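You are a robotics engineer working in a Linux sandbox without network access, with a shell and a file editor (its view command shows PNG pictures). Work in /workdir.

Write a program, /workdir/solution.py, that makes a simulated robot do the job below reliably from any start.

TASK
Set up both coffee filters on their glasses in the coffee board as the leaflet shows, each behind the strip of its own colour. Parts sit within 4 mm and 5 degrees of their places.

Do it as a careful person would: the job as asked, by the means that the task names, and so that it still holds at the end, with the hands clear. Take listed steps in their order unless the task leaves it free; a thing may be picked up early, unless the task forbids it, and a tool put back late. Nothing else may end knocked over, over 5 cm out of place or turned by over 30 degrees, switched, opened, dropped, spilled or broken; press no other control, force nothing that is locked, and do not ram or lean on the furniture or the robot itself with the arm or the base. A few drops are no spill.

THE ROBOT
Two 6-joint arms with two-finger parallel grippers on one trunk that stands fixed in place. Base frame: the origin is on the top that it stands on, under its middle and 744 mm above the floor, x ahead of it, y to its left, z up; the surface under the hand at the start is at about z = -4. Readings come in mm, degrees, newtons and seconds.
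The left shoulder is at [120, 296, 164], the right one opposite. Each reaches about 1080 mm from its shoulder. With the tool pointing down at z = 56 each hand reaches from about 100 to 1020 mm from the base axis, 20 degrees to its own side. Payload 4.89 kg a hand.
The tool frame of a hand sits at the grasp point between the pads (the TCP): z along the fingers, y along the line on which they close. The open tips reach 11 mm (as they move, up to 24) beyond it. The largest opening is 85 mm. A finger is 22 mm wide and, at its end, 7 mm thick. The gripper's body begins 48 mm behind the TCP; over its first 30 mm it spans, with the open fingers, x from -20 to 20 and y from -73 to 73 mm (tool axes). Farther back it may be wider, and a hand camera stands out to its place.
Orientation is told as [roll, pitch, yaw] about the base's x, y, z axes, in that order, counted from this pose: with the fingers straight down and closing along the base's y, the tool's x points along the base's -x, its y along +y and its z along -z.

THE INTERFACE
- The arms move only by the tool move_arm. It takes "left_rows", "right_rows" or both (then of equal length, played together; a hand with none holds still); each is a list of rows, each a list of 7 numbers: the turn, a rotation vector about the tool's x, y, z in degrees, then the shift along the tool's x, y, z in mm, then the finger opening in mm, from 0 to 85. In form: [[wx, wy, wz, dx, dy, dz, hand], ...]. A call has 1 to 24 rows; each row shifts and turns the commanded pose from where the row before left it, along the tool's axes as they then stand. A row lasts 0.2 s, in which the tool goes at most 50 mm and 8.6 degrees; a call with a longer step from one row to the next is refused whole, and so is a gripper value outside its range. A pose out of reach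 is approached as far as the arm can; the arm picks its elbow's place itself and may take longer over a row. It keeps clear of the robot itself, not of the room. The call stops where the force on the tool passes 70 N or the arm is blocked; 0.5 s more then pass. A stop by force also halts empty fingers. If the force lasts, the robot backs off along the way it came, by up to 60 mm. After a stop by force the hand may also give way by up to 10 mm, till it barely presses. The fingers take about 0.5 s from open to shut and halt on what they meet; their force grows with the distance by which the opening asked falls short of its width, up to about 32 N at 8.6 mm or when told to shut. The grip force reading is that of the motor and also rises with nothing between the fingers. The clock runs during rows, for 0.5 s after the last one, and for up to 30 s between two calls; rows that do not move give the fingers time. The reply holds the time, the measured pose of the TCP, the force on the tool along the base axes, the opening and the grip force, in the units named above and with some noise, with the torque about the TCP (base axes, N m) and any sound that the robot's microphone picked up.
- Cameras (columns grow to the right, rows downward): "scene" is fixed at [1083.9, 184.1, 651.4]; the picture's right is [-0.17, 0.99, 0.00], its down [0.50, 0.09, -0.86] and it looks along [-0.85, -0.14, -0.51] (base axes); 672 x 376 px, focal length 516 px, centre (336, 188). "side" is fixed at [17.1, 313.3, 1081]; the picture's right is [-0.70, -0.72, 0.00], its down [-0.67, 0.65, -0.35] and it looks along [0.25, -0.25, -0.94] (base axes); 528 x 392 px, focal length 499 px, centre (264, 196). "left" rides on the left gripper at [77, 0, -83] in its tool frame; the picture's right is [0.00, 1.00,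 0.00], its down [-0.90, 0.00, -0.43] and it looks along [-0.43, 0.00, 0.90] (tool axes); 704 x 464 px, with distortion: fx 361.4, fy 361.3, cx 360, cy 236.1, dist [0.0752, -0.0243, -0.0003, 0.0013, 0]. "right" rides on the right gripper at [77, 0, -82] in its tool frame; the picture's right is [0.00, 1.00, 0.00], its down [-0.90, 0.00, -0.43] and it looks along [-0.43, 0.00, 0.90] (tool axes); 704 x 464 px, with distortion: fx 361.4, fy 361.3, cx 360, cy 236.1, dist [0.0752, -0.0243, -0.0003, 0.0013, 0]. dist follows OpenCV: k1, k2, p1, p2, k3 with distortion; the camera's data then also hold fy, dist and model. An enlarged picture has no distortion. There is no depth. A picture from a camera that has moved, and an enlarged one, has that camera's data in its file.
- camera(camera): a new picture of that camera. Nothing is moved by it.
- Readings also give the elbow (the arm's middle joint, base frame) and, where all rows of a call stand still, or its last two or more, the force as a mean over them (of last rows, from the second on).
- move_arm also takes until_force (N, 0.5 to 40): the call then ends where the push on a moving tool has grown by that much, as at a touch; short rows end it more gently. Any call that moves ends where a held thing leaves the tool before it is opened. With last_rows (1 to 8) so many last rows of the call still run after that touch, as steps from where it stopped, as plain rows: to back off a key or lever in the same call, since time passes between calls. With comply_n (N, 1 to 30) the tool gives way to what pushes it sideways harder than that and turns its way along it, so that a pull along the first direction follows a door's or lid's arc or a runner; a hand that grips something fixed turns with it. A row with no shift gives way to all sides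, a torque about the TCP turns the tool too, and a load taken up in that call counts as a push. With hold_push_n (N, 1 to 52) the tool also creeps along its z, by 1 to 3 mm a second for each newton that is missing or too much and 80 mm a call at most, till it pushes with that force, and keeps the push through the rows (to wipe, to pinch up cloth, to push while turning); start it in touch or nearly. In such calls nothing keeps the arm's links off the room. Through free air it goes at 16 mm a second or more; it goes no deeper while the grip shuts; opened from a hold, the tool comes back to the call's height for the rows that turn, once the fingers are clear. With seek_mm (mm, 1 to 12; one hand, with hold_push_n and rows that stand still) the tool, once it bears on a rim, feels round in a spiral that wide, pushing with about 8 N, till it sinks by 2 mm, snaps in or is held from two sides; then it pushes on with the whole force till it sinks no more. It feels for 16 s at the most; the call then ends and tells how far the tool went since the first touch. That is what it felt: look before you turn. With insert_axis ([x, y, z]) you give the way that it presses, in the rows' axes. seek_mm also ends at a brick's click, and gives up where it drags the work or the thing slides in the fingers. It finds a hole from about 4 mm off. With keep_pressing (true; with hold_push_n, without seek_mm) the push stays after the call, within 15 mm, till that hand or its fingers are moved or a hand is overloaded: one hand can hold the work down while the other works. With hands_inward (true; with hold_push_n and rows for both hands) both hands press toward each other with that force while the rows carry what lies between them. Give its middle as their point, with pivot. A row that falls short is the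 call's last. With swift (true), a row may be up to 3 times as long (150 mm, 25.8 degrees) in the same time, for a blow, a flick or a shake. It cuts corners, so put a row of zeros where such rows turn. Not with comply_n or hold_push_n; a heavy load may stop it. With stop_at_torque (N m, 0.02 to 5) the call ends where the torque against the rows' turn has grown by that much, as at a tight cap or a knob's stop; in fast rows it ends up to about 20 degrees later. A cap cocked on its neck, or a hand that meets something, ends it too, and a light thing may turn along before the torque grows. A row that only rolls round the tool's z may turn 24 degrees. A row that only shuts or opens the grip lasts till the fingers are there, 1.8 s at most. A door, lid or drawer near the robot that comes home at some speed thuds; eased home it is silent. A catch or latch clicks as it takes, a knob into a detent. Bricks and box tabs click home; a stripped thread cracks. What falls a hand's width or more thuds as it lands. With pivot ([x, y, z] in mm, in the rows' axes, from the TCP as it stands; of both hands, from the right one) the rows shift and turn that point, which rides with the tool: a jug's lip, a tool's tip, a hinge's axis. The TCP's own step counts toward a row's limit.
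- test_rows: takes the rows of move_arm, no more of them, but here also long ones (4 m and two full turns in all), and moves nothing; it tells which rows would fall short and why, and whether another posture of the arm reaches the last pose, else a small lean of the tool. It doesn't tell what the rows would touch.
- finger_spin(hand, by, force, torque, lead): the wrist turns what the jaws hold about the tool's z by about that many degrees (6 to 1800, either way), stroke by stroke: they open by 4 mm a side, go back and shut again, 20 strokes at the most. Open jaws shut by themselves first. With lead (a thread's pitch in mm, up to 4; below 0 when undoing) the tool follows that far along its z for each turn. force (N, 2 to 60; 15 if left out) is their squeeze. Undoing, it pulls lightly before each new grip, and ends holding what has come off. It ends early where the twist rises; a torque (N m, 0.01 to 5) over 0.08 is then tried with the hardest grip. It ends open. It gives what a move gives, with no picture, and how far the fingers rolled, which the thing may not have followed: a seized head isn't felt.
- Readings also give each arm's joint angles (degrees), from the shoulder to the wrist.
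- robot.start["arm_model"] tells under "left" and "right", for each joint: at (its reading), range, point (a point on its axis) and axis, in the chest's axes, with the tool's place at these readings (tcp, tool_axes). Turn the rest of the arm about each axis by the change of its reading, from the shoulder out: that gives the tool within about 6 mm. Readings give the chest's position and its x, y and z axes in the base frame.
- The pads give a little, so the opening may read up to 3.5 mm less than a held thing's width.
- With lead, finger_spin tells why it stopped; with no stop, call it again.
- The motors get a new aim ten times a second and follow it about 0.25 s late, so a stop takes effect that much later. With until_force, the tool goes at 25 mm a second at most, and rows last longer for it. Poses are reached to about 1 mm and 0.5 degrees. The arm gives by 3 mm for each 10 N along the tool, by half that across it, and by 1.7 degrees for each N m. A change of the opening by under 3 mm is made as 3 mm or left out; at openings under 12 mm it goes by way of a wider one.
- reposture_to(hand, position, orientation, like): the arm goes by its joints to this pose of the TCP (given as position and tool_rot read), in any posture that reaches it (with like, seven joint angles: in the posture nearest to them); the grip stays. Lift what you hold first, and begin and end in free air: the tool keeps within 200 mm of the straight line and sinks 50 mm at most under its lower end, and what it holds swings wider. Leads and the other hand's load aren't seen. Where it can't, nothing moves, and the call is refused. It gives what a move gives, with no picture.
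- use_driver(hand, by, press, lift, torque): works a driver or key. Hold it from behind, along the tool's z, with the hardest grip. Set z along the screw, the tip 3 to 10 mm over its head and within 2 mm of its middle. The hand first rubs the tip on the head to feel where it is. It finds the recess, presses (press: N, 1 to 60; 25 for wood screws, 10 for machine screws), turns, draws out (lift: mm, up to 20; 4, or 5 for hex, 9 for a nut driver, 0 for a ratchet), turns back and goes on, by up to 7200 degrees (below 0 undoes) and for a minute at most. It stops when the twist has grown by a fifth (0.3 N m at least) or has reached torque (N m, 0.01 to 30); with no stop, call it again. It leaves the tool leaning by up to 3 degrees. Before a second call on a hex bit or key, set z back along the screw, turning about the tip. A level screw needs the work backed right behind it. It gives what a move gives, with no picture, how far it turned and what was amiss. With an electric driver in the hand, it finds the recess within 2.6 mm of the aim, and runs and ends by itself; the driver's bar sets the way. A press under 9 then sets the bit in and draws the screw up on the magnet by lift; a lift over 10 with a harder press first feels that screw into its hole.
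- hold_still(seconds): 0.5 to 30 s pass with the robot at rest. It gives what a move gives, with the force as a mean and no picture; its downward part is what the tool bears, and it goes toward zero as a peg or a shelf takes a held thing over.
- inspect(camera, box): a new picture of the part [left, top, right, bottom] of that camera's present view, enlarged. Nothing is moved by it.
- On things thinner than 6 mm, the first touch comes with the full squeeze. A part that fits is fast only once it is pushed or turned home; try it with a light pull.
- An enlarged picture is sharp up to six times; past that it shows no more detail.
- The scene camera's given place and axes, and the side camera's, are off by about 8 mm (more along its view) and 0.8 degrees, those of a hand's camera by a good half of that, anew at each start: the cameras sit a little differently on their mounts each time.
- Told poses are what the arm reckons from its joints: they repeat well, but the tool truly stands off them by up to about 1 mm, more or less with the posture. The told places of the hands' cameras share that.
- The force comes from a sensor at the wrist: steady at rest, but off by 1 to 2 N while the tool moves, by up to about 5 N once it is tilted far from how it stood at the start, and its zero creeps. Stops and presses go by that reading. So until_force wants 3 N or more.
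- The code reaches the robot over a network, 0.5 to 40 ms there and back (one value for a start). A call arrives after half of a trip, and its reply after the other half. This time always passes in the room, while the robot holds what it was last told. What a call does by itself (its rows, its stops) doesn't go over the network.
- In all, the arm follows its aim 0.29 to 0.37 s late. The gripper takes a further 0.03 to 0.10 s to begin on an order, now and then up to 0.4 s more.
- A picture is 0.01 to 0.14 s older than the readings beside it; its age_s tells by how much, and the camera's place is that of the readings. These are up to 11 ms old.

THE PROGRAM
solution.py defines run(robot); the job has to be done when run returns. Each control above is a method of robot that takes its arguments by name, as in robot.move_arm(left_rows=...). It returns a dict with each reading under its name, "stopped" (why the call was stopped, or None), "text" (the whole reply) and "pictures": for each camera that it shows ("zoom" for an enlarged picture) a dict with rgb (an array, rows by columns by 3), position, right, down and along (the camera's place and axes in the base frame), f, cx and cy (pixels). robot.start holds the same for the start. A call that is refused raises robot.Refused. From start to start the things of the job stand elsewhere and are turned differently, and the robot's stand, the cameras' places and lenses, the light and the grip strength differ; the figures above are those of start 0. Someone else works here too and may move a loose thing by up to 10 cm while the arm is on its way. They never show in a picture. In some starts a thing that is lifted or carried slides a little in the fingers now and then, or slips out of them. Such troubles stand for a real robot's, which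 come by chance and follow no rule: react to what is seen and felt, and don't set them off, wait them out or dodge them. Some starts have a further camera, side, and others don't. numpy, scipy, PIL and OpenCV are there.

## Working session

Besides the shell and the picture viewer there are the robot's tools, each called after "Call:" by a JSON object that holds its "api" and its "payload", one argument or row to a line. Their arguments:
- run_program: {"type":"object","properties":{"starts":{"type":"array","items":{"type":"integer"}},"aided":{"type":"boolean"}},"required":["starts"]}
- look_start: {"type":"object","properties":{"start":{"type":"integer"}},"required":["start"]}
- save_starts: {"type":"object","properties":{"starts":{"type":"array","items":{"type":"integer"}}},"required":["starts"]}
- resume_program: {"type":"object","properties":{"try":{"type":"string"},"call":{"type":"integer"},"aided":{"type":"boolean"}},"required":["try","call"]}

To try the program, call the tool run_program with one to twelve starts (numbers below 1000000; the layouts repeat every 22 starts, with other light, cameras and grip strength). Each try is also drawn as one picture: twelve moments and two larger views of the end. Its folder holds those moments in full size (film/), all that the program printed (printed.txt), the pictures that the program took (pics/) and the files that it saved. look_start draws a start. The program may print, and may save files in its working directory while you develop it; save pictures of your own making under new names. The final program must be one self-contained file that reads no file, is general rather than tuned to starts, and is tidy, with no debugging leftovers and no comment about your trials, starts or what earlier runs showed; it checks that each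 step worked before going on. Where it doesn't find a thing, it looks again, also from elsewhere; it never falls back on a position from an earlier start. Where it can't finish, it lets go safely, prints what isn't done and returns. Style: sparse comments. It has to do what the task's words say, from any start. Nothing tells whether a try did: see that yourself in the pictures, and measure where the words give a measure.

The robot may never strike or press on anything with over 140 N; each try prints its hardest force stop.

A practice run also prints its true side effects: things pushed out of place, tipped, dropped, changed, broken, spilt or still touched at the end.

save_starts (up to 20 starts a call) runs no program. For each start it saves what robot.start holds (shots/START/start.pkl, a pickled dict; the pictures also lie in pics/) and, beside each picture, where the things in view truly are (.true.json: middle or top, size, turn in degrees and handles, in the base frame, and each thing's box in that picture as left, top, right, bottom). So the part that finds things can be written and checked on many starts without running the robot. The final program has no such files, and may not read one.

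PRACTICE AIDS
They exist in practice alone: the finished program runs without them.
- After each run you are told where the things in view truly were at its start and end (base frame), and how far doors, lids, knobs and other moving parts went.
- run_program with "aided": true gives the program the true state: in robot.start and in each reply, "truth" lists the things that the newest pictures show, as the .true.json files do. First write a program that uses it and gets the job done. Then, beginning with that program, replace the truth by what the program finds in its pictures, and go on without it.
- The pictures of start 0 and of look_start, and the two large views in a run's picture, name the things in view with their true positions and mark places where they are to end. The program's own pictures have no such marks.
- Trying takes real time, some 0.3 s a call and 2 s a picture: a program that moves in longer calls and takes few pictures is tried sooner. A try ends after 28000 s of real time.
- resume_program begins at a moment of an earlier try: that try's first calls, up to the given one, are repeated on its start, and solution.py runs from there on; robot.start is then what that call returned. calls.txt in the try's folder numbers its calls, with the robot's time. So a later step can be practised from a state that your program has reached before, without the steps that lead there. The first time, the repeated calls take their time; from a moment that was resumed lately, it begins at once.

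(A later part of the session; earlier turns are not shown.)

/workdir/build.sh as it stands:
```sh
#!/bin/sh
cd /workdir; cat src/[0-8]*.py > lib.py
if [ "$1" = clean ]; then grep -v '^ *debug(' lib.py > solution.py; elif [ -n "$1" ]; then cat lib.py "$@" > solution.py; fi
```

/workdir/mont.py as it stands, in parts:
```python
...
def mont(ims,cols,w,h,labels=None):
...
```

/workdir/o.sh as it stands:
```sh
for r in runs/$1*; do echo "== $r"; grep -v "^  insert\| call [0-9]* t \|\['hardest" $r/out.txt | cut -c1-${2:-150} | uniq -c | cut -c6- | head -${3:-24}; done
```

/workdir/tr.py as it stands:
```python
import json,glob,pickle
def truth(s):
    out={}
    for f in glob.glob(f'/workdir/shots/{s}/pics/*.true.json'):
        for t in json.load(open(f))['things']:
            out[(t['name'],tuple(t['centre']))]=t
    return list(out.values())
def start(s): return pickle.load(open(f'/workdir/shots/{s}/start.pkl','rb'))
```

Call:
{"api": "run_program", "payload": {
  "starts": [200,201,202,203,204,205,206,207]
}}

```text
start 200: the program ran to its end; ended at 415 s after 321 calls; force stops 0; side effects: none; picture: runs/019_start200/film.png
truly, at the start (base frame, mm): coffee glass middle [281.0, 137.0, 31.0], turned -57.0 degrees; silver filter plate middle [451.0, -212.0, 4.0], turned 68.0 degrees; silver filter chamber middle [377.0, 170.0, 21.0], turned -24.0 degrees; silver filter press middle [389.0, -453.0, 9.0], turned 38.0 degrees; silver filter lid middle [236.0, 422.0, 7.0], turned 80.0 degrees; coffee glass middle [276.0, -275.0, 31.0], turned 13.0 degrees; gold filter plate middle [148.0, 150.0, 4.0], turned -66.0 degrees; gold filter chamber middle [442.0, -89.0, 21.0], turned 40.0 degrees; gold filter press middle [274.0, 302.0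, 9.0], turned 128.0 degrees; gold filter lid middle [371.0, -349.0, 7.0], turned 97.0 degrees; coffee filter leaflet middle [628.0, 18.0, 126.0], turned -85.0 degrees; coffee board middle [297.0, -56.0, 4.0], turned -81.0 degrees
truly, at the end (base frame, mm): coffee glass middle [288.0, 8.0, 43.0], turned -7.0 degrees; silver filter plate middle [287.0, 8.0, 82.0], turned 54.0 degrees; silver filter chamber middle [288.0, 8.0, 111.0], turned -34.0 degrees; silver filter press middle [288.0, 7.0, 117.0], turned -13.0 degrees; silver filter lid middle [288.0, 8.0, 146.0], turned 160.0 degrees; coffee glass middle [307.0, -121.0, 43.0], turned -57.0 degrees; gold filter plate middle [308.0, -121.0, 82.0], turned 57.0 degrees; gold filter chamber middle [309.0, -120.0, 111.0], turned 20.0 degrees; gold filter press middle [309.0, -121.0, 117.0], turned 166.0 degrees; gold filter lid middle [309.0, -121.0, 146.0], turned 47.0 degrees; coffee board middle [297.0, -56.0, 4.0], turned -81.0 degrees; coffee filter leaflet middle [628.0, 18.0, 126.0], turned -85.0 degrees

start 201: the program ran to its end; ended at 438 s after 342 calls; force stops 0; side effects: none; picture: runs/019_start201/film.png
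truly, at the start (base frame, mm): coffee glass middle [395.0, 44.0, 32.0], turned -97.0 degrees; silver filter plate middle [-45.0, -337.0, 5.0], turned -13.0 degrees; silver filter chamber middle [130.0, 218.0, 22.0], turned -39.0 degrees; silver filter press middle [204.0, -398.0, 11.0], turned 74.0 degrees; silver filter lid middle [15.0, 120.0, 8.0], turned 72.0 degrees; coffee glass middle [229.0, -285.0, 32.0], turned -1.0 degrees; gold filter plate middle [216.0, 357.0, 5.0], turned 159.0 degrees; gold filter chamber middle [290.0, -197.0, 22.0], turned 156.0 degrees; gold filter press middle [340.0, 199.0, 11.0], turned 109.0 degrees; gold filter lid middle [128.0, -311.0, 8.0], turned -154.0 degrees; coffee filter leaflet middle [522.0, -148.0, 127.0], turned -110.0 degrees; coffee board middle [195.0, -51.0, 6.0], turned -104.0 degrees
truly, at the end (base frame, mm): coffee glass middle [211.0, 11.0, 44.0], turned -127.0 degrees; silver filter plate middle [211.0, 12.0, 83.0], turned -73.0 degrees; silver filter chamber middle [210.0, 11.0, 112.0], turned -39.0 degrees; silver filter press middle [211.0, 12.0, 119.0], turned 65.0 degrees; silver filter lid middle [210.0, 11.0, 147.0], turned 122.0 degrees; coffee glass middle [180.0, -114.0, 44.0], turned 60.0 degrees; gold filter plate middle [179.0, -115.0, 83.0], turned 70.0 degrees; gold filter chamber middle [179.0, -115.0, 112.0], turned 96.0 degrees; gold filter press middle [178.0, -116.0, 119.0], turned 49.0 degrees; gold filter lid middle [179.0, -116.0, 147.0], turned -114.0 degrees; coffee board middle [195.0, -51.0, 6.0], turned -104.0 degrees; coffee filter leaflet middle [522.0, -148.0, 127.0], turned -110.0 degrees
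The plate of the gold filter: it is not where it was.

start 202: the program ran to its end; ended at 460 s after 348 calls; force stops 0; side effects: none; picture: runs/019_start202/film.png
truly, at the start (base frame, mm): coffee glass middle [364.0, 183.0, 37.0], turned -118.0 degrees; silver filter plate middle [187.0, -279.0, 10.0], turned 150.0 degrees; silver filter chamber middle [407.0, -50.0, 27.0], turned -172.0 degrees; silver filter press middle [97.0, -78.0, 15.0], turned -36.0 degrees; silver filter lid middle [222.0, 396.0, 13.0], turned 36.0 degrees; coffee glass middle [443.0, -162.0, 37.0], turned 99.0 degrees; gold filter plate middle [25.0, 240.0, 10.0], turned 16.0 degrees; gold filter chamber middle [421.0, -312.0, 27.0], turned -2.0 degrees; gold filter press middle [89.0, 145.0, 15.0], turned 4.0 degrees; gold filter lid middle [382.0, -428.0, 13.0], turned 32.0 degrees; coffee filter leaflet middle [573.0, 98.0, 132.0], turned -85.0 degrees; coffee board middle [254.0, -3.0, 10.0], turned -84.0 degrees
truly, at the end (base frame, mm): coffee glass middle [246.0, 61.0, 49.0], turned -151.0 degrees; silver filter plate middle [247.0, 62.0, 88.0], turned 17.0 degrees; silver filter chamber middle [248.0, 62.0, 117.0], turned 145.0 degrees; silver filter press middle [248.0, 63.0, 123.0], turned -57.0 degrees; silver filter lid middle [247.0, 62.0, 152.0], turned 126.0 degrees; coffee glass middle [260.0, -67.0, 49.0], turned 98.0 degrees; gold filter plate middle [260.0, -66.0, 88.0], turned 26.0 degrees; gold filter chamber middle [260.0, -65.0, 117.0], turned -32.0 degrees; gold filter lid middle [260.0, -65.0, 152.0], turned -2.0 degrees; coffee board middle [254.0, -3.0, 10.0], turned -84.0 degrees; coffee filter leaflet middle [573.0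, 98.0, 132.0], turned -85.0 degrees
The chamber of the silver filter: it slipped out of the fingers.

start 203: the program ran to its end; ended at 409 s after 328 calls; force stops 0; side effects: none; picture: runs/019_start203/film.png
truly, at the start (base frame, mm): coffee glass middle [340.0, 76.0, 31.0], turned -133.0 degrees; silver filter plate middle [97.0, -253.0, 4.0], turned 135.0 degrees; silver filter chamber middle [103.0, 212.0, 21.0], turned -175.0 degrees; silver filter press middle [1.0, -122.0, 9.0], turned -157.0 degrees; silver filter lid middle [440.0, 347.0, 7.0], turned -40.0 degrees; coffee glass middle [260.0, -184.0, 31.0], turned -98.0 degrees; gold filter plate middle [194.0, 425.0, 4.0], turned -48.0 degrees; gold filter chamber middle [355.0, -123.0, 21.0], turned 108.0 degrees; gold filter press middle [413.0, 219.0, 9.0], turned -142.0 degrees; gold filter lid middle [231.0, -413.0, 7.0], turned -130.0 degrees; coffee filter leaflet middle [551.0, -74.0, 126.0], turned -94.0 degrees; coffee board middle [201.0, -5.0, 4.0], turned -94.0 degrees
truly, at the end (base frame, mm): coffee glass middle [205.0, 60.0, 43.0], turned -114.0 degrees; silver filter plate middle [205.0, 60.0, 82.0], turned 94.0 degrees; silver filter chamber middle [206.0, 61.0, 111.0], turned 154.0 degrees; silver filter press middle [206.0, 61.0, 117.0], turned -78.0 degrees; silver filter lid middle [205.0, 60.0, 146.0], turned -41.0 degrees; coffee glass middle [197.0, -69.0, 43.0], turned -149.0 degrees; gold filter plate middle [196.0, -70.0, 82.0], turned -49.0 degrees; gold filter chamber middle [196.0, -69.0, 111.0], turned 28.0 degrees; gold filter press middle [197.0, -69.0, 117.0], turned -162.0 degrees; gold filter lid middle [197.0, -68.0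, 146.0], turned 160.0 degrees; coffee board middle [201.0, -5.0, 4.0], turned -94.0 degrees; coffee filter leaflet middle [551.0, -74.0, 126.0], turned -94.0 degrees

start 204: the program ran to its end; ended at 426 s after 330 calls; force stops 0; side effects: none; picture: runs/019_start204/film.png
truly, at the start (base frame, mm): coffee glass middle [338.0, 118.0, 32.0], turned 32.0 degrees; silver filter plate middle [165.0, -520.0, 5.0], turned 31.0 degrees; silver filter chamber middle [466.0, 145.0, 22.0], turned 174.0 degrees; silver filter press middle [170.0, -338.0, 10.0], turned -176.0 degrees; silver filter lid middle [273.0, 287.0, 8.0], turned -156.0 degrees; coffee glass middle [286.0, -319.0, 32.0], turned 119.0 degrees; gold filter plate middle [149.0, 120.0, 5.0], turned 10.0 degrees; gold filter chamber middle [418.0, -328.0, 22.0], turned -115.0 degrees; gold filter press middle [453.0, 300.0, 10.0], turned -83.0 degrees; gold filter lid middle [294.0, -501.0, 8.0], turned -144.0 degrees
truly, at the end (base frame, mm): coffee glass middle [271.0, -45.0, 44.0], turned 63.0 degrees; silver filter plate middle [272.0, -44.0, 83.0], turned 141.0 degrees; silver filter chamber middle [271.0, -45.0, 112.0], turned -136.0 degrees; silver filter press middle [272.0, -44.0, 118.0], turned -177.0 degrees; silver filter lid middle [272.0, -45.0, 147.0], turned -136.0 degrees; coffee glass middle [269.0, -174.0, 44.0], turned 60.0 degrees; gold filter plate middle [270.0, -172.0, 83.0], turned -30.0 degrees; gold filter chamber middle [270.0, -172.0, 112.0], turned -115.0 degrees; gold filter press middle [271.0, -172.0, 118.0], turned -53.0 degrees; gold filter lid middle [270.0, -171.0, 147.0], turned 156.0 degrees; coffee board middle [270.0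, -109.0, 5.0], turned -91.0 degrees; coffee filter leaflet middle [595.0, -176.0, 127.0], turned -92.0 degrees

start 205: the program ran to its end; ended at 441 s after 342 calls; force stops 0; side effects: none; picture: runs/019_start205/film.png
truly, at the start (base frame, mm): coffee glass middle [294.0, 152.0, 29.0], turned -115.0 degrees; silver filter plate middle [186.0, -297.0, 2.0], turned -11.0 degrees; silver filter chamber middle [457.0, 238.0, 19.0], turned 126.0 degrees; silver filter press middle [129.0, -81.0, 7.0], turned -13.0 degrees; silver filter lid middle [99.0, 26.0, 5.0], turned 161.0 degrees; coffee glass middle [317.0, -235.0, 29.0], turned -105.0 degrees; gold filter plate middle [298.0, 308.0, 2.0], turned 155.0 degrees; gold filter chamber middle [318.0, -500.0, 19.0], turned -94.0 degrees; gold filter press middle [174.0, 213.0, 7.0], turned 26.0 degrees; gold filter lid middle [158.0, -203.0, 5.0], turned -90.0 degrees; coffee filter leaflet middle [531.0, -79.0, 124.0], turned -79.0 degrees; coffee board middle [277.0, -41.0, 2.0], turned -93.0 degrees
truly, at the end (base frame, mm): coffee glass middle [281.0, 23.0, 41.0], turned -154.0 degrees; silver filter plate middle [281.0, 23.0, 80.0], turned -10.0 degrees; silver filter chamber middle [282.0, 23.0, 109.0], turned 167.0 degrees; silver filter press middle [282.0, 23.0, 115.0], turned -72.0 degrees; silver filter lid middle [282.0, 22.0, 144.0], turned -118.0 degrees; coffee glass middle [274.0, -106.0, 41.0], turned -105.0 degrees; gold filter plate middle [275.0, -106.0, 80.0], turned -65.0 degrees; gold filter chamber middle [275.0, -105.0, 109.0], turned 146.0 degrees; gold filter press middle [275.0, -106.0, 115.0], turned 127.0 degrees; gold filter lid middle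 [274.0, -105.0, 144.0], turned -111.0 degrees; coffee board middle [277.0, -41.0, 2.0], turned -93.0 degrees; coffee filter leaflet middle [531.0, -79.0, 124.0], turned -79.0 degrees

start 206: the program ran to its end; ended at 501 s after 361 calls; force stops 0; side effects: none; picture: runs/019_start206/film.png
truly, at the start (base frame, mm): coffee glass middle [363.0, 110.0, 37.0], turned -91.0 degrees; silver filter plate middle [333.0, -403.0, 10.0], turned -19.0 degrees; silver filter chamber middle [192.0, 414.0, 27.0], turned 38.0 degrees; silver filter press middle [156.0, -140.0, 15.0], turned 17.0 degrees; silver filter lid middle [420.0, 272.0, 13.0], turned 39.0 degrees; coffee glass middle [366.0, -278.0, 37.0], turned -94.0 degrees; gold filter plate middle [231.0, 134.0, 10.0], turned -117.0 degrees; gold filter chamber middle [424.0, -97.0, 27.0], turned -179.0 degrees; gold filter press middle [462.0, -3.0, 15.0], turned 111.0 degrees; gold filter lid middle [189.0, -290.0, 13.0], turned 61.0 degrees; coffee filter leaflet middle [634.0, 49.0, 132.0], turned -89.0 degrees
truly, at the end (base frame, mm): coffee glass middle [293.0, -19.0, 49.0], turned -43.0 degrees; silver filter plate middle [294.0, -19.0, 88.0], turned -79.0 degrees; silver filter chamber middle [294.0, -19.0, 117.0], turned 18.0 degrees; silver filter press middle [295.0, -18.0, 123.0], turned 72.0 degrees; silver filter lid middle [295.0, -19.0, 152.0], turned 44.0 degrees; coffee glass middle [296.0, -148.0, 49.0], turned -94.0 degrees; gold filter plate middle [295.0, -147.0, 88.0], turned -147.0 degrees; gold filter chamber middle [296.0, -147.0, 117.0], turned 121.0 degrees; gold filter press middle [296.0, -147.0, 123.0], turned 81.0 degrees; gold filter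 lid middle [296.0, -147.0, 152.0], turned 90.0 degrees; coffee board middle [295.0, -83.0, 10.0], turned -89.0 degrees; coffee filter leaflet middle [634.0, 49.0, 132.0], turned -89.0 degrees
The glass of the silver filter: it is not where it was.
The glass of the silver filter: it is not where it was.

start 207: the program ran to its end; ended at 456 s after 338 calls; force stops 0; side effects: none; picture: runs/019_start207/film.png
truly, at the start (base frame, mm): coffee glass middle [241.0, 176.0, 37.0], turned -139.0 degrees; silver filter plate middle [-106.0, -249.0, 10.0], turned -151.0 degrees; silver filter chamber middle [277.0, 420.0, 27.0], turned -50.0 degrees; silver filter press middle [67.0, -266.0, 15.0], turned 175.0 degrees; silver filter lid middle [373.0, 318.0, 13.0], turned 168.0 degrees; coffee glass middle [270.0, -254.0, 37.0], turned 173.0 degrees; gold filter plate middle [334.0, 12.0, 10.0], turned -28.0 degrees; gold filter chamber middle [182.0, -321.0, 27.0], turned -177.0 degrees; gold filter press middle [90.0, 283.0, 15.0], turned 96.0 degrees; gold filter lid middle [186.0, -221.0, 13.0], turned 151.0 degrees; coffee filter leaflet middle [535.0, -116.0, 132.0], turned -103.0 degrees; coffee board middle [187.0, -33.0, 10.0], turned -102.0 degrees
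truly, at the end (base frame, mm): coffee glass middle [173.0, -97.0, 49.0], turned -89.0 degrees; silver filter plate middle [201.0, 33.0, 88.0], turned -61.0 degrees; silver filter chamber middle [201.0, 34.0, 117.0], turned -70.0 degrees; silver filter press middle [200.0, 35.0, 123.0], turned 165.0 degrees; silver filter lid middle [201.0, 35.0, 152.0], turned 168.0 degrees; coffee glass middle [200.0, 32.0, 49.0], turned -87.0 degrees; gold filter plate middle [174.0, -96.0, 88.0], turned -118.0 degrees; gold filter chamber middle [174.0, -96.0, 117.0], turned -167.0 degrees; gold filter lid middle [174.0, -95.0, 152.0], turned 111.0 degrees; coffee board middle [187.0, -33.0, 10.0], turned -102.0 degrees; coffee filter leaflet middle [535.0, -116.0, 132.0], turned -103.0 degrees
```

View /workdir/runs/019_start206/film.png

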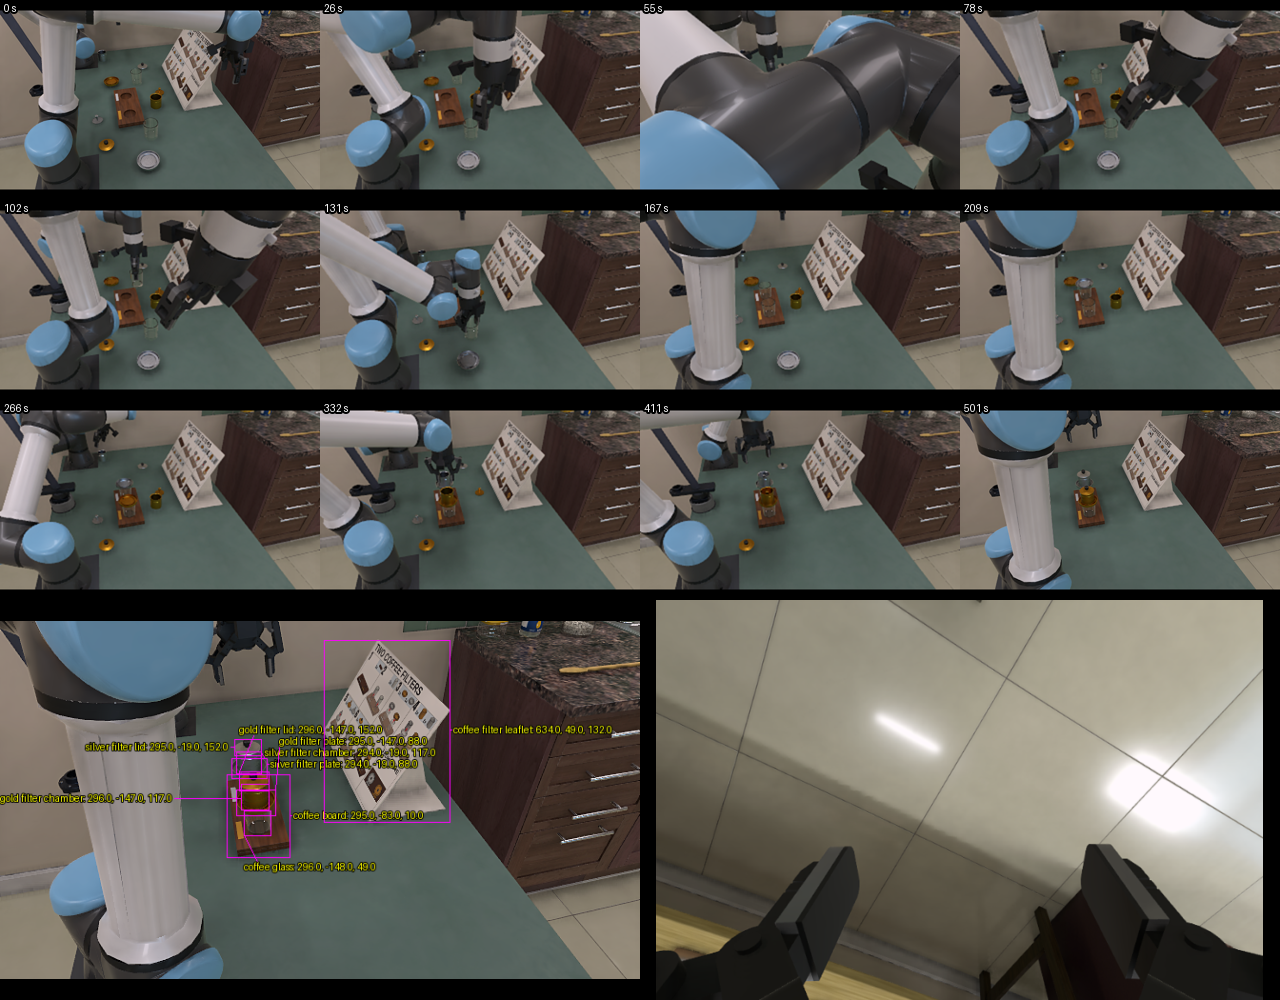

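```bash
cd /workdir && cp solution.py /workdir/v/sol_019.py; cat runs/019_start206/printed.txt | head; ls runs/019_start206 runs/019_start206/pics | head -40; sed -n 1,70p runs/019_start206/calls.txt | cut -c1-100
```

```text
The glass of the silver filter: it is not where it was.
The glass of the silver filter: it is not where it was.
runs/019_start206:
calls.txt
film
film.png
pics
printed.txt
solution.py

runs/019_start206/pics:
000_left.json
000_left.png
000_right.json
000_right.png
000_scene.json
000_scene.png
000_side.json
000_side.png
003_right.json
003_right.png
007_right.json
007_right.png
011_right.json
011_right.png
014_right.json
014_right.png
018_right.json
018_right.png
026_left.json
026_left.png
032_left.json
032_left.png
035_left.json
035_left.png
040_left.json
040_left.png
046_left.json
046_left.png
050_right.json
050_right.png
055_left.json
1 1.4 s test_rows
2 4.2 s move_arm
3 4.2 s camera
4 5.3 s test_rows
5 8.5 s move_arm
6 8.5 s camera
7 9.2 s test_rows
8 12.5 s move_arm
9 12.5 s camera
10 13.1 s test_rows
11 16.6 s move_arm
12 16.6 s camera
13 17.2 s test_rows
14 20.4 s move_arm
15 20.4 s camera
16 21.7 s test_rows
17 26.4 s move_arm
18 26.6 s test_rows
19 30.8 s move_arm
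20 33.3 s move_arm
21 33.3 s camera
22 34.1 s test_rows
23 36.8 s move_arm
24 36.9 s test_rows
25 40.2 s move_arm
26 40.2 s camera
27 40.8 s test_rows
28 44.3 s move_arm
29 44.3 s camera
30 44.9 s test_rows
31 49.0 s move_arm
32 53.2 s move_arm
33 53.2 s camera
34 54.8 s test_rows
35 60.1 s move_arm
36 62.1 s move_arm
37 62.1 s camera
38 63.3 s test_rows
39 65.6 s move_arm
40 65.7 s camera
41 66.3 s test_rows
42 68.9 s move_arm
43 73.2 s move_arm
44 73.3 s camera
45 74.3 s test_rows
46 78.5 s move_arm
47 78.5 s camera
48 80.1 s test_rows
49 83.0 s move_arm
50 83.1 s camera
51 83.8 s test_rows
52 85.3 s move_arm
53 85.3 s camera
54 85.9 s test_rows
55 88.3 s move_arm
56 88.3 s camera
57 89.8 s move_arm
58 90.7 s move_arm
59 91.7 s move_arm
60 94.4 s move_arm
61 94.4 s camera
62 96.4 s move_arm
63 98.1 s move_arm
64 98.2 s camera
65 98.3 s test_rows
66 100.9 s move_arm
67 101.8 s move_arm
68 101.8 s camera
69 102.3 s test_rows
70 104.0 s move_arm
```

```bash
cd /workdir && ls runs/019_start206/pics/*.png | sed -n 12,22p; cat mont.py; cat rp.py
```

```text
runs/019_start206/pics/035_left.png
runs/019_start206/pics/040_left.png
runs/019_start206/pics/046_left.png
runs/019_start206/pics/050_right.png
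runs/019_start206/pics/055_left.png
runs/019_start206/pics/059_left.png
runs/019_start206/pics/062_left.png
runs/019_start206/pics/066_left.png
runs/019_start206/pics/069_left.png
runs/019_start206/pics/075_left.png
runs/019_start206/pics/079_left.png
import cv2,numpy as np
from tr import *
def mont(ims,cols,w,h,labels=None):
    rows=(len(ims)+cols-1)//cols
    M=np.zeros((rows*h,cols*w,3),np.uint8)
    for i,im in enumerate(ims):
        s=min(w/im.shape[1],h/im.shape[0])
        r=cv2.resize(im,None,fx=s,fy=s,interpolation=cv2.INTER_AREA if s<1 else cv2.INTER_CUBIC)[:h,:w]
        y,x=i//cols*h,i%cols*w
        M[y:y+r.shape[0],x:x+r.shape[1]]=r
        if labels: cv2.putText(M,str(labels[i]),(x+3,y+18),0,0.6,(0,255,255),2)
    return M
if __name__=='__main__':
  for cam in ['scene','side']:
    for k in range(2):
        ss=list(range(k*12,k*12+12))
        ims=[start(s)['pictures'][cam]['rgb'][:,:,::-1] for s in ss]
        cv2.imwrite(f'v/{cam}{k}.png',mont(ims,3,ims[0].shape[1],ims[0].shape[0],ss))
"""offline replay: python rp.py RUN [lib]"""
import pickle,glob,sys,importlib.util,numpy as np
from pv import load
class End(BaseException): pass
class Replay:
    class Refused(Exception): pass
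    def __init__(s,run,stop=None,strict=True):
        s.R=pickle.load(open(run+'/replies.pkl','rb')); s.n=0; s.stop=stop; s.strict=strict
        s.files=iter(sorted(f for f in glob.glob(run+'/pics/*.png') if '/000_' not in f))
        s.start=dict(s.R[0][2]); s.start['pictures']={c:load(f'{run}/pics/000_{c}.png') for c in s.start['pictures']}
    def __getattr__(s,name):
        def call(**kw):
            s.n+=1
            if s.n>=len(s.R) or s.n==s.stop: raise End('stop')
            nm,k,o=s.R[s.n]
            if nm!=name: raise End(f'diverged at {s.n}: {name} for {nm}')
            for key in kw:
                if key.endswith('rows') and s.strict and (key not in k or np.shape(k[key])!=np.shape(kw[key]) or abs(np.array(k[key])-kw[key]).max()>1): raise End(f'diverged at {s.n}')
            o=dict(o)
            if o.get('pictures'): o['pictures']={c:load(next(s.files)) for c in o['pictures']}
            return o
        return call
def module(run):
    spec=importlib.util.spec_from_file_location('old',run+'/solution.py'); m=importlib.util.module_from_spec(spec); sys.modules['old']=m; spec.loader.exec_module(m); return m
def replay(run,stop=None,m=None,strict=True):
    m=m or module(run); m.debug=lambda *a:None; r=Replay(run,stop,strict); job=m.Job(r)
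    try: job.run()
    except End as e: print(e)
    except (m.Trouble,m.Impasse) as e: print('ended',e)
    return m,job,r
```

```bash
cd /workdir && python - <<'E'
import cv2
from mont import mont
d='runs/019_start206/pics/'
n=['035_left','046_left','055_left','059_left','062_left','066_left']
cv2.imwrite('v/a.png',mont([cv2.imread(d+x+'.png') for x in n],3,528,348,n))
E
```

```text
(no output)
```

View /workdir/v/a.png

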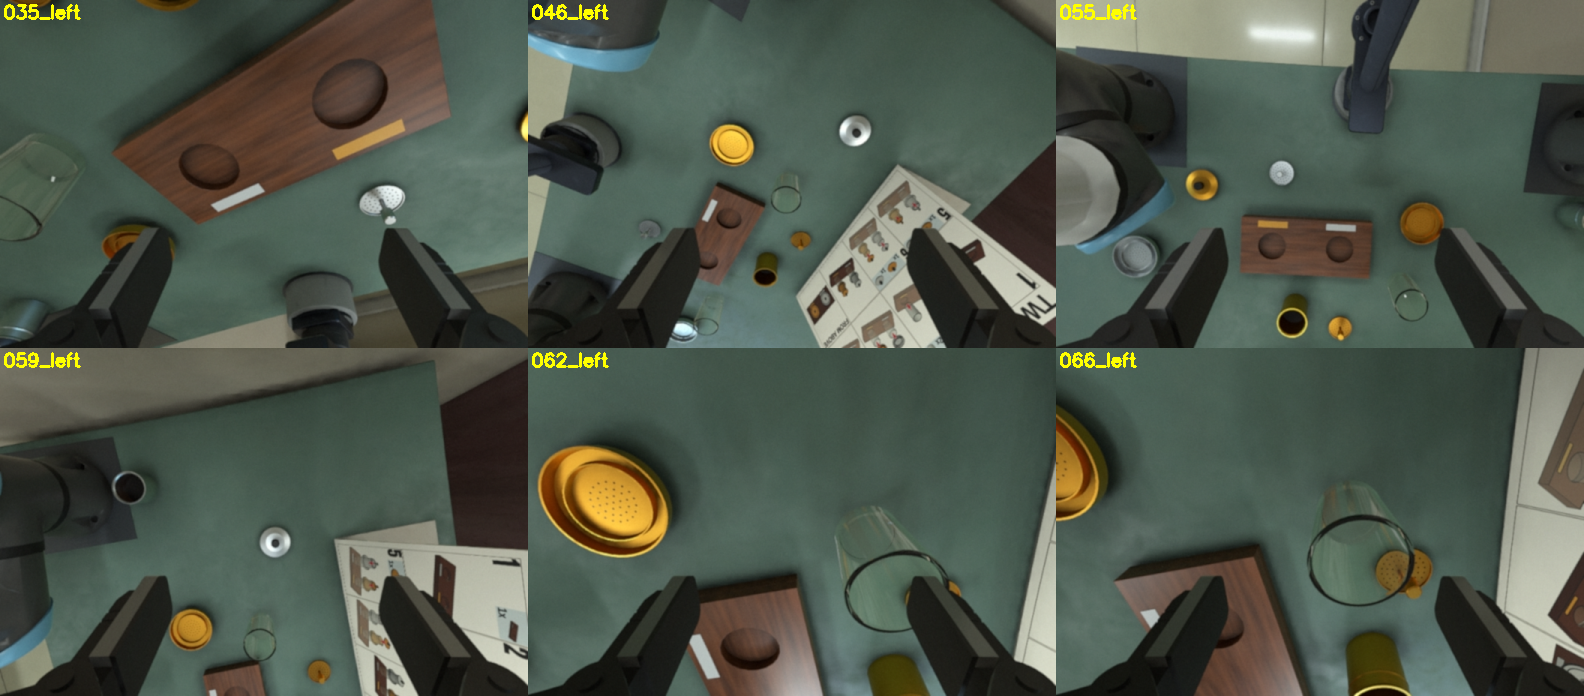

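```bash
cd /workdir && cat src/56_survey.py src/54_imprint.py; ./build.sh dev_rec.py dev_fall.py
```

```text
class Survey:
    """Places the marks that were sighted, and learns from them how the hands' cameras sit and how high the table is."""

    def __init__(self):
        self.state = np.zeros(15)
        self.spread = np.array([4, 4, 6, 0.45, 0.45, 0.45, 0.004] * 2 + [8.0])
        self.mounts = {"left": self.state[:7], "right": self.state[7:14]}
        self.marks, self.sightings = {}, []

    @property
    def level(self):
        return self.state[14]

    def add(self, key, hand, view, point, height, depth_error):
        """Notes a sighting of a mark that lies at a known height over the table."""
        local = (point - view.place) @ view.axes / [1, 1, 1 + view.mount[6]]
        number = self.marks.setdefault(key, len(self.sightings))
        self.sightings.append([number, hand == "right", view.told_place, view.told_axes, local, height, depth_error])

    def solve(self, state, table, weights=1.0):
        """The marks' places, and how far each sighting is off them in units of its error."""
        numbers, right, places, axes, local, heights, depth_errors = table
        mounts = state[:14].reshape(2, 7)[right.astype(int)]
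        local = Rotation.from_rotvec(mounts[:, 3:6], degrees=True).apply(local * (1 + mounts[:, 6:] * UP))
        points = places + np.einsum("nij,nj->ni", axes, local + mounts[:, :3]) - (state[14] + heights)[:, None] * UP
        rays = np.einsum("nij,nj->ni", axes, unit(local))
        along, distances = rays[:, :, None] * rays[:, None], length(local)[:, None, None]
        trust = (np.eye(3) - along) / np.hypot(0.45, distances / 700) + along / (distances * depth_errors[:, None, None])
        pull = (trust @ trust)[:, :2] * np.reshape(weights, (-1, 1, 1))
        matrices, sums = np.tile(1e-9 * np.eye(2), (len(points), 1, 1)), np.zeros((len(points), 2, 1))
        np.add.at(matrices, numbers, pull[..., :2])
        np.add.at(sums, numbers, pull @ points[..., None])
        spots = np.linalg.solve(matrices, sums)[..., 0]
        points[:, :2] -= spots[numbers]
        return spots, np.einsum("nij,nj->ni", trust, points)

    def adjust(self, fresh=0):
        """Gives each mark's x and y. One of the fresh sightings that disagrees shows that its mark has moved."""
        table = [np.array(column) for column in zip(*self.sightings)]

        def errors(scaled):
            off = self.solve(scaled * self.spread, table)[1]
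            return np.r_[(off / (1 + length(off)[:, None] ** 2 / 4) ** 0.25).ravel(), scaled]

        result = optimize.least_squares(errors, self.state / self.spread, ftol=1e-4)
        self.state[:] = result.x * self.spread
        numbers, off = table[0], length(self.solve(self.state, table)[1])
        for k in range(len(numbers) - fresh, len(numbers)):
            if off[numbers == numbers[k]][-2:].max() > 5:
                self.marks = {key: k if number == numbers[k] else number for key, number in self.marks.items()}
                self.sightings[k][0] = numbers[k] = k
        # The arm's own error changes with its posture, so the latest sightings count most.
        ages = np.triu(numbers[:, None] == numbers, 1).sum(1)
        spots, _ = self.solve(self.state, table, 0.25 ** ages)
        return {key: spots[number] for key, number in self.marks.items()}


class Imprint:
    """How a part looks between the fingers, so that a slide can be measured later. All in the tool's frame."""

    # Besides the rims: sieves and lower edges (radii from and to, height, degrees to either side of the camera).
    BANDS = {GLASS: [(24.5, 26.5, 0, 55)], PLATE: [(0, 17, 12.5, 180)], CHAMBER: [(24.7, 26.7, 0.5, 55)],
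             PRESS: [(8, 21, 2.5, 180)], LID: []}

    def __init__(self, view, part):
        bands = [(radius - 1.8, radius + 1, height, 180) for radius, height, face in CIRCLES[part.kind] if face > 0]
        points = np.vstack([radius * heading(spaced(span, 30 / radius)) + height * UP
                            for low, high, height, span in bands + self.BANDS[part.kind]
                            for radius in np.arange(high, low, -0.35)])
        across = unit(np.cross(part.axis, view.place - part.foot))
        points = part.foot + points @ [np.cross(across, part.axis), across, part.axis]
        weights = length(self.edges(view, points, 0.8)) ** 2 * view.sees(points) + 1e-9
        self.points = np.random.default_rng(0).choice(points, 1200, p=weights / weights.sum())
        self.looks = {blur: self.edges(view, self.points, blur) for blur in (0.8, 2.4)}
        self.part, self.shift = part, np.zeros(4)

    @staticmethod
    def edges(view, points, blur):
        tensor = sample(view.slopes(blur), view.project(points))
        return tensor[..., 1:] / (tensor[..., :1] + 4 * FAINT ** 2) ** 0.85

    def follow(self, view):
        """The part as it lies now, and how well that matches the picture."""
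        part, rim, seen = self.part, rim_of(self.part), view.sees(self.points)
        steps, scale = sight_frame(view, rim, part.kind.radius), view.scale(rim)
        steps[:2] = np.array([[0, 1, 0], 1.6 * part.axis]) / scale
        turn = 1.4 / (part.kind.radius * scale)

        def moved(points, shifts):
            turns = Rotation.from_rotvec(shifts[:, 3:] * [0, -turn, 0]).as_matrix()
            return (points - rim) @ turns + (rim + shifts[:, :3] @ steps)[:, None]

        def match(shifts, blur=0.8, count=None):
            before, now = self.looks[blur][seen][:count], self.edges(view, moved(self.points[seen][:count], shifts), blur)
            return np.sum(before * now, (1, 2)) / np.sqrt(np.sum(before ** 2) * np.sum(now ** 2, (1, 2)) + 1e-9)

        # A greater change has to match clearly better to be believed.
        best, likeness = climb(match, self.shift, [2, 1, 0, 0], 5)
        for far in (False, True):
            guesses = best[None]
            if far and likeness < 0.8:
                guesses = grid([best[0], -part.foot[1] * scale], spaced(14 * scale, 3), spaced(12, 4), spaced(0.9 / turn, 4))
                rough = np.concatenate([match(some, 2.4, 150) for some in np.array_split(guesses, 20)])
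                guesses = guesses[np.argsort(-rough)[:5]]
            for shift, better in (climb(match, guess, [2] * 4, 7) for guess in guesses):
                if better > likeness + 0.05:
                    best, likeness = shift, better
        self.shift = best
        foot, top = moved(np.array([part.foot, part.foot + part.axis]), best[None])[0]
        return Part(part.kind, foot, part.colour, top - foot), likeness
```

Call:
{"api": "run_program", "payload": {
  "starts": [208,209,210,211],
  "aided": true
}}

```text
start 208: the program ran to its end; ended at 1175 s after 697 calls; force stops 0; side effects: none; picture: runs/020_start208/film.png
truly, at the start (base frame, mm): coffee glass middle [308.0, 6.0, 29.0], turned -106.0 degrees; silver filter plate middle [251.0, -385.0, 2.0], turned 10.0 degrees; silver filter chamber middle [418.0, 178.0, 19.0], turned -86.0 degrees; silver filter press middle [-52.0, -275.0, 7.0], turned 6.0 degrees; silver filter lid middle [246.0, 333.0, 5.0], turned -31.0 degrees; coffee glass middle [279.0, -249.0, 29.0], turned -87.0 degrees; gold filter plate middle [236.0, 227.0, 2.0], turned 165.0 degrees; gold filter chamber middle [263.0, -142.0, 19.0], turned 72.0 degrees; gold filter press middle [309.0, 108.0, 7.0], turned -3.0 degrees; gold filter lid middle [127.0, -232.0, 5.0], turned 123.0 degrees; coffee filter leaflet middle [520.0, -83.0, 124.0], turned -103.0 degrees; coffee board middle [168.0, -42.0, 2.0], turned -102.0 degrees
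truly, at the end (base frame, mm): coffee glass middle [181.0, 21.0, 41.0], turned 144.0 degrees; silver filter plate middle [180.0, 21.0, 80.0], turned -7.0 degrees; silver filter chamber middle [180.0, 21.0, 109.0], turned -74.0 degrees; silver filter press middle [179.0, 22.0, 115.0], turned -24.0 degrees; silver filter lid middle [180.0, 21.0, 144.0], turned 58.0 degrees; coffee glass middle [155.0, -107.0, 41.0], turned 121.0 degrees; gold filter plate middle [155.0, -108.0, 80.0], turned 141.0 degrees; gold filter chamber middle [155.0, -108.0, 109.0], turned 13.0 degrees; gold filter lid middle [155.0, -107.0, 144.0], turned 113.0 degrees; coffee board middle [168.0, -42.0, 2.0], turned -102.0 degrees; coffee filter leaflet middle [520.0, -83.0, 124.0], turned -103.0 degrees

start 209: the program ran to its end; ended at 662 s after 419 calls; force stops 0; side effects: none; picture: runs/020_start209/film.png
truly, at the start (base frame, mm): coffee glass middle [171.0, -257.0, 29.0], turned 15.0 degrees; silver filter plate middle [323.0, 258.0, 2.0], turned -147.0 degrees; silver filter chamber middle [405.0, -206.0, 19.0], turned 96.0 degrees; silver filter press middle [194.0, 383.0, 7.0], turned -103.0 degrees; silver filter lid middle [413.0, -398.0, 5.0], turned -77.0 degrees; coffee glass middle [2.0, 105.0, 29.0], turned 76.0 degrees; gold filter plate middle [27.0, -103.0, 2.0], turned 85.0 degrees; gold filter chamber middle [166.0, 169.0, 19.0], turned 153.0 degrees; gold filter press middle [200.0, -345.0, 7.0], turned -143.0 degrees; gold filter lid middle [356.0, 61.0, 5.0], turned 120.0 degrees; coffee board middle [176.0, -66.0, 2.0], turned 95.0 degrees
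truly, at the end (base frame, mm): coffee glass middle [182.0, -131.0, 41.0], turned 149.0 degrees; silver filter plate middle [182.0, -132.0, 80.0], turned -157.0 degrees; silver filter chamber middle [269.0, -1.0, 18.0], turned 80.0 degrees; silver filter press middle [194.0, 383.0, 7.0], turned -103.0 degrees; silver filter lid middle [413.0, -398.0, 5.0], turned -77.0 degrees; coffee glass middle [170.0, -2.0, 41.0], turned 146.0 degrees; gold filter plate middle [170.0, -2.0, 80.0], turned 85.0 degrees; gold filter chamber middle [166.0, 169.0, 19.0], turned 153.0 degrees; gold filter press middle [200.0, -345.0, 7.0], turned -143.0 degrees; gold filter lid middle [356.0, 61.0, 5.0], turned 120.0 degrees; coffee filter leaflet middle [-169.0, -94.0, 124.0], turned 95.0 degrees; coffee board middle [176.0, -66.0, 2.0], turned 95.0 degrees

start 210: the program ran to its end; ended at 855 s after 581 calls; force stops 0; side effects: none; picture: runs/020_start210/film.png
truly, at the start (base frame, mm): coffee glass middle [230.0, 358.0, 32.0], turned -97.0 degrees; silver filter plate middle [264.0, -199.0, 5.0], turned 40.0 degrees; silver filter chamber middle [324.0, 337.0, 22.0], turned -91.0 degrees; silver filter press middle [88.0, -22.0, 10.0], turned -74.0 degrees; silver filter lid middle [390.0, 242.0, 8.0], turned 117.0 degrees; coffee glass middle [459.0, -32.0, 32.0], turned -111.0 degrees; gold filter plate middle [34.0, 218.0, 5.0], turned -115.0 degrees; gold filter chamber middle [479.0, -164.0, 22.0], turned 63.0 degrees; gold filter press middle [256.0, 511.0, 10.0], turned -67.0 degrees; gold filter lid middle [354.0, -314.0, 8.0], turned -155.0 degrees; coffee filter leaflet middle [582.0, 222.0, 127.0], turned -78.0 degrees; coffee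 board middle [255.0, 111.0, 5.0], turned -80.0 degrees
truly, at the end (base frame, mm): coffee glass middle [266.0, 47.0, 44.0], turned 96.0 degrees; silver filter plate middle [245.0, 175.0, 83.0], turned -20.0 degrees; silver filter chamber middle [246.0, 174.0, 112.0], turned 9.0 degrees; silver filter press middle [246.0, 175.0, 118.0], turned -145.0 degrees; silver filter lid middle [245.0, 175.0, 147.0], turned 147.0 degrees; coffee glass middle [245.0, 175.0, 44.0], turned -71.0 degrees; gold filter plate middle [266.0, 48.0, 83.0], turned -165.0 degrees; gold filter chamber middle [267.0, 48.0, 112.0], turned 41.0 degrees; gold filter press middle [268.0, 48.0, 118.0], turned -47.0 degrees; gold filter lid middle [267.0, 48.0, 147.0], turned 155.0 degrees; coffee board middle [255.0, 111.0, 5.0], turned -80.0 degrees; coffee filter leaflet middle [582.0, 222.0, 127.0], turned -78.0 degrees

start 211: the program ran to its end; ended at 820 s after 575 calls; force stops 0; side effects: none; picture: runs/020_start211/film.png
truly, at the start (base frame, mm): coffee glass middle [369.0, 350.0, 30.0], turned -89.0 degrees; silver filter plate middle [417.0, 61.0, 3.0], turned -64.0 degrees; silver filter chamber middle [227.0, 328.0, 20.0], turned 116.0 degrees; silver filter press middle [389.0, 191.0, 8.0], turned 72.0 degrees; silver filter lid middle [462.0, 297.0, 6.0], turned -78.0 degrees; coffee glass middle [286.0, -85.0, 30.0], turned -72.0 degrees; gold filter plate middle [258.0, 456.0, 3.0], turned 59.0 degrees; gold filter chamber middle [405.0, -165.0, 20.0], turned -101.0 degrees; gold filter press middle [181.0, 623.0, 8.0], turned 28.0 degrees; gold filter lid middle [314.0, -240.0, 6.0], turned -100.0 degrees; coffee filter leaflet middle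 [618.0, 243.0, 125.0], turned -90.0 degrees; coffee board middle [271.0, 134.0, 3.0], turned -89.0 degrees
truly, at the end (base frame, mm): coffee glass middle [273.0, 68.0, 42.0], turned 70.0 degrees; silver filter plate middle [270.0, 200.0, 81.0], turned -4.0 degrees; silver filter chamber middle [271.0, 200.0, 110.0], turned 162.0 degrees; silver filter press middle [270.0, 200.0, 116.0], turned 63.0 degrees; silver filter lid middle [271.0, 200.0, 145.0], turned -59.0 degrees; coffee glass middle [269.0, 199.0, 42.0], turned -102.0 degrees; gold filter plate middle [273.0, 70.0, 81.0], turned 162.0 degrees; gold filter chamber middle [273.0, 70.0, 110.0], turned -134.0 degrees; gold filter press middle [274.0, 71.0, 116.0], turned 72.0 degrees; gold filter lid middle [273.0, 71.0, 145.0], turned -127.0 degrees; coffee board middle [271.0, 134.0, 3.0], turned -89.0 degrees; coffee filter leaflet middle [618.0, 243.0, 125.0], turned -90.0 degrees
```

```bash
cd /workdir && sh o.sh 020 150 32
```

```text
== runs/020_start208
 1   LAID [-11. 130.  18.] [7.10542736e-15 5.70770955e+01]
 1   pick [ 28. 120.  19.] [1.   0.   0.04] 0.82 [('left', [0.0, 48.0])] 55
 1   put_down -40 65
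 1   # 67 move_arm ['stopped in row 9 (left hand): the held thing left the tool; the commanded pose is now the measured one']
 1 The glass of the silver filter: it slipped out of the fingers.
 1   # 117 move_arm ["right hand out of reach, approached as far as the arm can: row 9 (row 9: the arm would meet the robot's body; short by 4.0 mm an
 1   LAID [101. 175.  18.] [60.        56.8334862]
 1   pick [153. 217.  19.] [0.55 0.83 0.04] 0.82 [('right', [56.0, 38.0])] 160
 1   put_down -50 172
 1   # 175 test_rows ['right hand would fall short: row 21, 22, 23, 24 (row 21: the arm would meet the other arm; short by 6.0 mm and 0.0 degrees; no c
 1 The plate of the gold filter: it is not where it was.
 1   LAID [120. 163.  18.] [-1.42108547e-14  5.68865709e+01]
 1   pick [148. 157.  17.] [ 1.   -0.05  0.04] 0.59 [('left', [-3.0, 48.0])] 334
 1   put_down -40 349
 1   LAID [106. 158.  19.] [40.         56.68108871]
 1   pick [130. 173.  18.] [0.76 0.65 0.04] 0.58 [('right', [40.0, 48.0])] 445
 1   # 447 test_rows ['right hand would fall short: row 10, 11, 12, 13, 14 (row 10: the arm would meet the other arm; short by 17.0 mm and 8.0 degrees;
 1   # 448 test_rows ['right hand would fall short: row 16, 17, 18, 19, 20 (row 16: the arm would meet the other arm; short by 16.0 mm and 13.0 degrees
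 1   # 449 test_rows ['right hand would fall short: row 4, 5, 6, 7, 8, 9, 10, 11, 12 (row 4: the arm would meet the other arm; short by 11.0 mm and 5.0
 1   # 450 test_rows ['right hand would fall short: row 16, 17, 18, 19, 20, 21, 22, 23, 24 (row 16: the arm would meet the other arm; short by 27.0 mm 
 1   # 451 test_rows ['right hand would fall short: row 3, 4, 5, 6, 7, 8, 9, 10, 11, 12 (row 3: the arm would meet the other arm; short by 5.0 mm and 2
 1 The chamber of the gold filter: neither hand gets at it.
 1   # 453 test_rows ['right hand would fall short: row 4, 5, 6, 7, 8, 9, 10, 13, 14, 15, 16, 17, 18, 19, 20, 21, 22, 23, 24 (row 4: the arm would meet
 1   pick [130. 174.  18.] [0.75 0.66 0.04] 0.59 [('right', [221.0, 0.0])] 496
 1   put_down 88 510
 1   pick [191. 200.  19.] [0.87 0.5  0.04] 0.0 [('left', [30.0, 48.0])] 517
 1   put_down -40 532
 1 real 1103 cpu 262
== runs/020_start209
 1   LAID [ 323. -147.   18.] [40.         56.84896693]
 1   pick [ 360. -132.   19.] [0.77 0.64 0.04] 0.9 [('right', [40.0, 48.0])] 93
 1   put_down -40 103
 1   # 120 move_arm ['stopped in row 5 (right hand): the held thing left the tool; the commanded pose is now the measured one']
 1 The glass of the silver filter: it slipped out of the fingers.
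 1   LAID [ 288. -103.   19.] [30.         56.96348785]
 1   pick [321. -85.  19.] [0.85 0.52 0.04] 0.89 [('right', [31.0, 48.0])] 205
 1   put_down -40 215
 1   blocked [1.8 1.4 2.1] [-30.  19.]
 1   LAID [240.  -7.  19.] [-10.         56.8514554]
 1   # 410 test_rows ['left hand would fall short: row 20, 21, 22, 23, 24 (row 20: the arm would meet the other arm; short by 5.0 mm and 1.0 degrees; n
 1   # 418 move_arm ['left hand out of reach, approached as far as the arm can: row 3 (row 3: the arm would meet the other arm; short by 16.0 mm and 6
 1 Traceback (most recent call last):
 1   File "solution.py", line 1915, in run
 1     try: plain_run(r)
 1          ~~~~~~~~~^^^
 1   File "solution.py", line 1870, in run
 1     job.run()
 1     ~~~~~~~^^
 1   File "solution.py", line 1537, in run
 1     self.set_up(kind, colour)
 1     ~~~~~~~~~~~^^^^^^^^^^^^^^
 1   File "solution.py", line 1913, in set_up
 1     r.tag = f'{colour} {kind.name}'; print(r.tag, 'call', r.n, 't', r.last['time']); old(self, kind, colour)
 1                                                                                      ~~~^^^^^^^^^^^^^^^^^^^^
 1   File "solution.py", line 1660, in set_up
 1     self.fetch(kind, colour)
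 1     ~~~~~~~~~~^^^^^^^^^^^^^^
 1   File "solution.py", line 1947, in fetch
 1     _fetch(self, kind, colour)
 1     ~~~~~~^^^^^^^^^^^^^^^^^^^^
 1   File "solution.py", line 1675, in fetch
== runs/020_start210
 1   LAID [140. -12.  22.] [-50.         57.0564358]
 1   pick [161. -41.  22.] [ 0.61 -0.79  0.04] 0.9 [('right', [-52.0, 48.0])] 93
 1   put_down -39 103
 1   LAID [357. 120.  21.] [-50.          57.10492824]
 1   pick [388.  99.  22.] [ 0.67 -0.75  0.04] 0.88 [('left', [-48.0, 48.0])] 154
 1   put_down -40 166
 1   LAID [422.   6.  21.] [90.         56.92772254]
 1   pick [423.  36.  20.] [0.02 1.   0.04] 0.84 [('right', [89.0, 48.0])] 307
 1   put_down -40 316
 1   LAID [487.  87.  21.] [-100.          56.8571598]
 1   pick [472.  60.  20.] [-0.17 -0.98  0.04] 0.68 [('right', [-100.0, 48.0])] 409
 1   put_down -40 421
 1 real 762 cpu 98
== runs/020_start211
 1 The glass of the silver filter: it is not where it was.
 1   blocked [ 0.6 -0.4 -0.3] [-40.  29.]
 1   LAID [111.   5.  20.] [-60.          57.08187934]
 1   pick [130. -25.  21.] [ 0.5  -0.87  0.04] 0.6 [('left', [-60.0, 48.0])] 140
 1   put_down -40 152
 1   LAID [65. 47. 20.] [70.         57.18073461]
 1   pick [64. 81. 19.] [0.3  0.95 0.04] 0.69 [('right', [73.0, 48.0])] 284
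 1   put_down -40 298
 1   LAID [254. -24.  20.] [-50.         57.2714262]
 1   pick [269. -47.  19.] [ 0.63 -0.77  0.04] 0.83 [('right', [-51.0, 48.0])] 383
 1   put_down -40 394
 1   # 396 move_arm ['stopped in row 18 (right hand): the held thing left the tool; the commanded pose is now the measured one']
 1 The chamber of the gold filter: it slipped out of the fingers.
 1   # 475 move_arm ['heard: thud', 'stopped in row 15 (left hand): the held thing left the tool; the commanded pose is now the measured one']
 1 The press of the gold filter: it slipped out of the fingers.
 1 real 722 cpu 89
```

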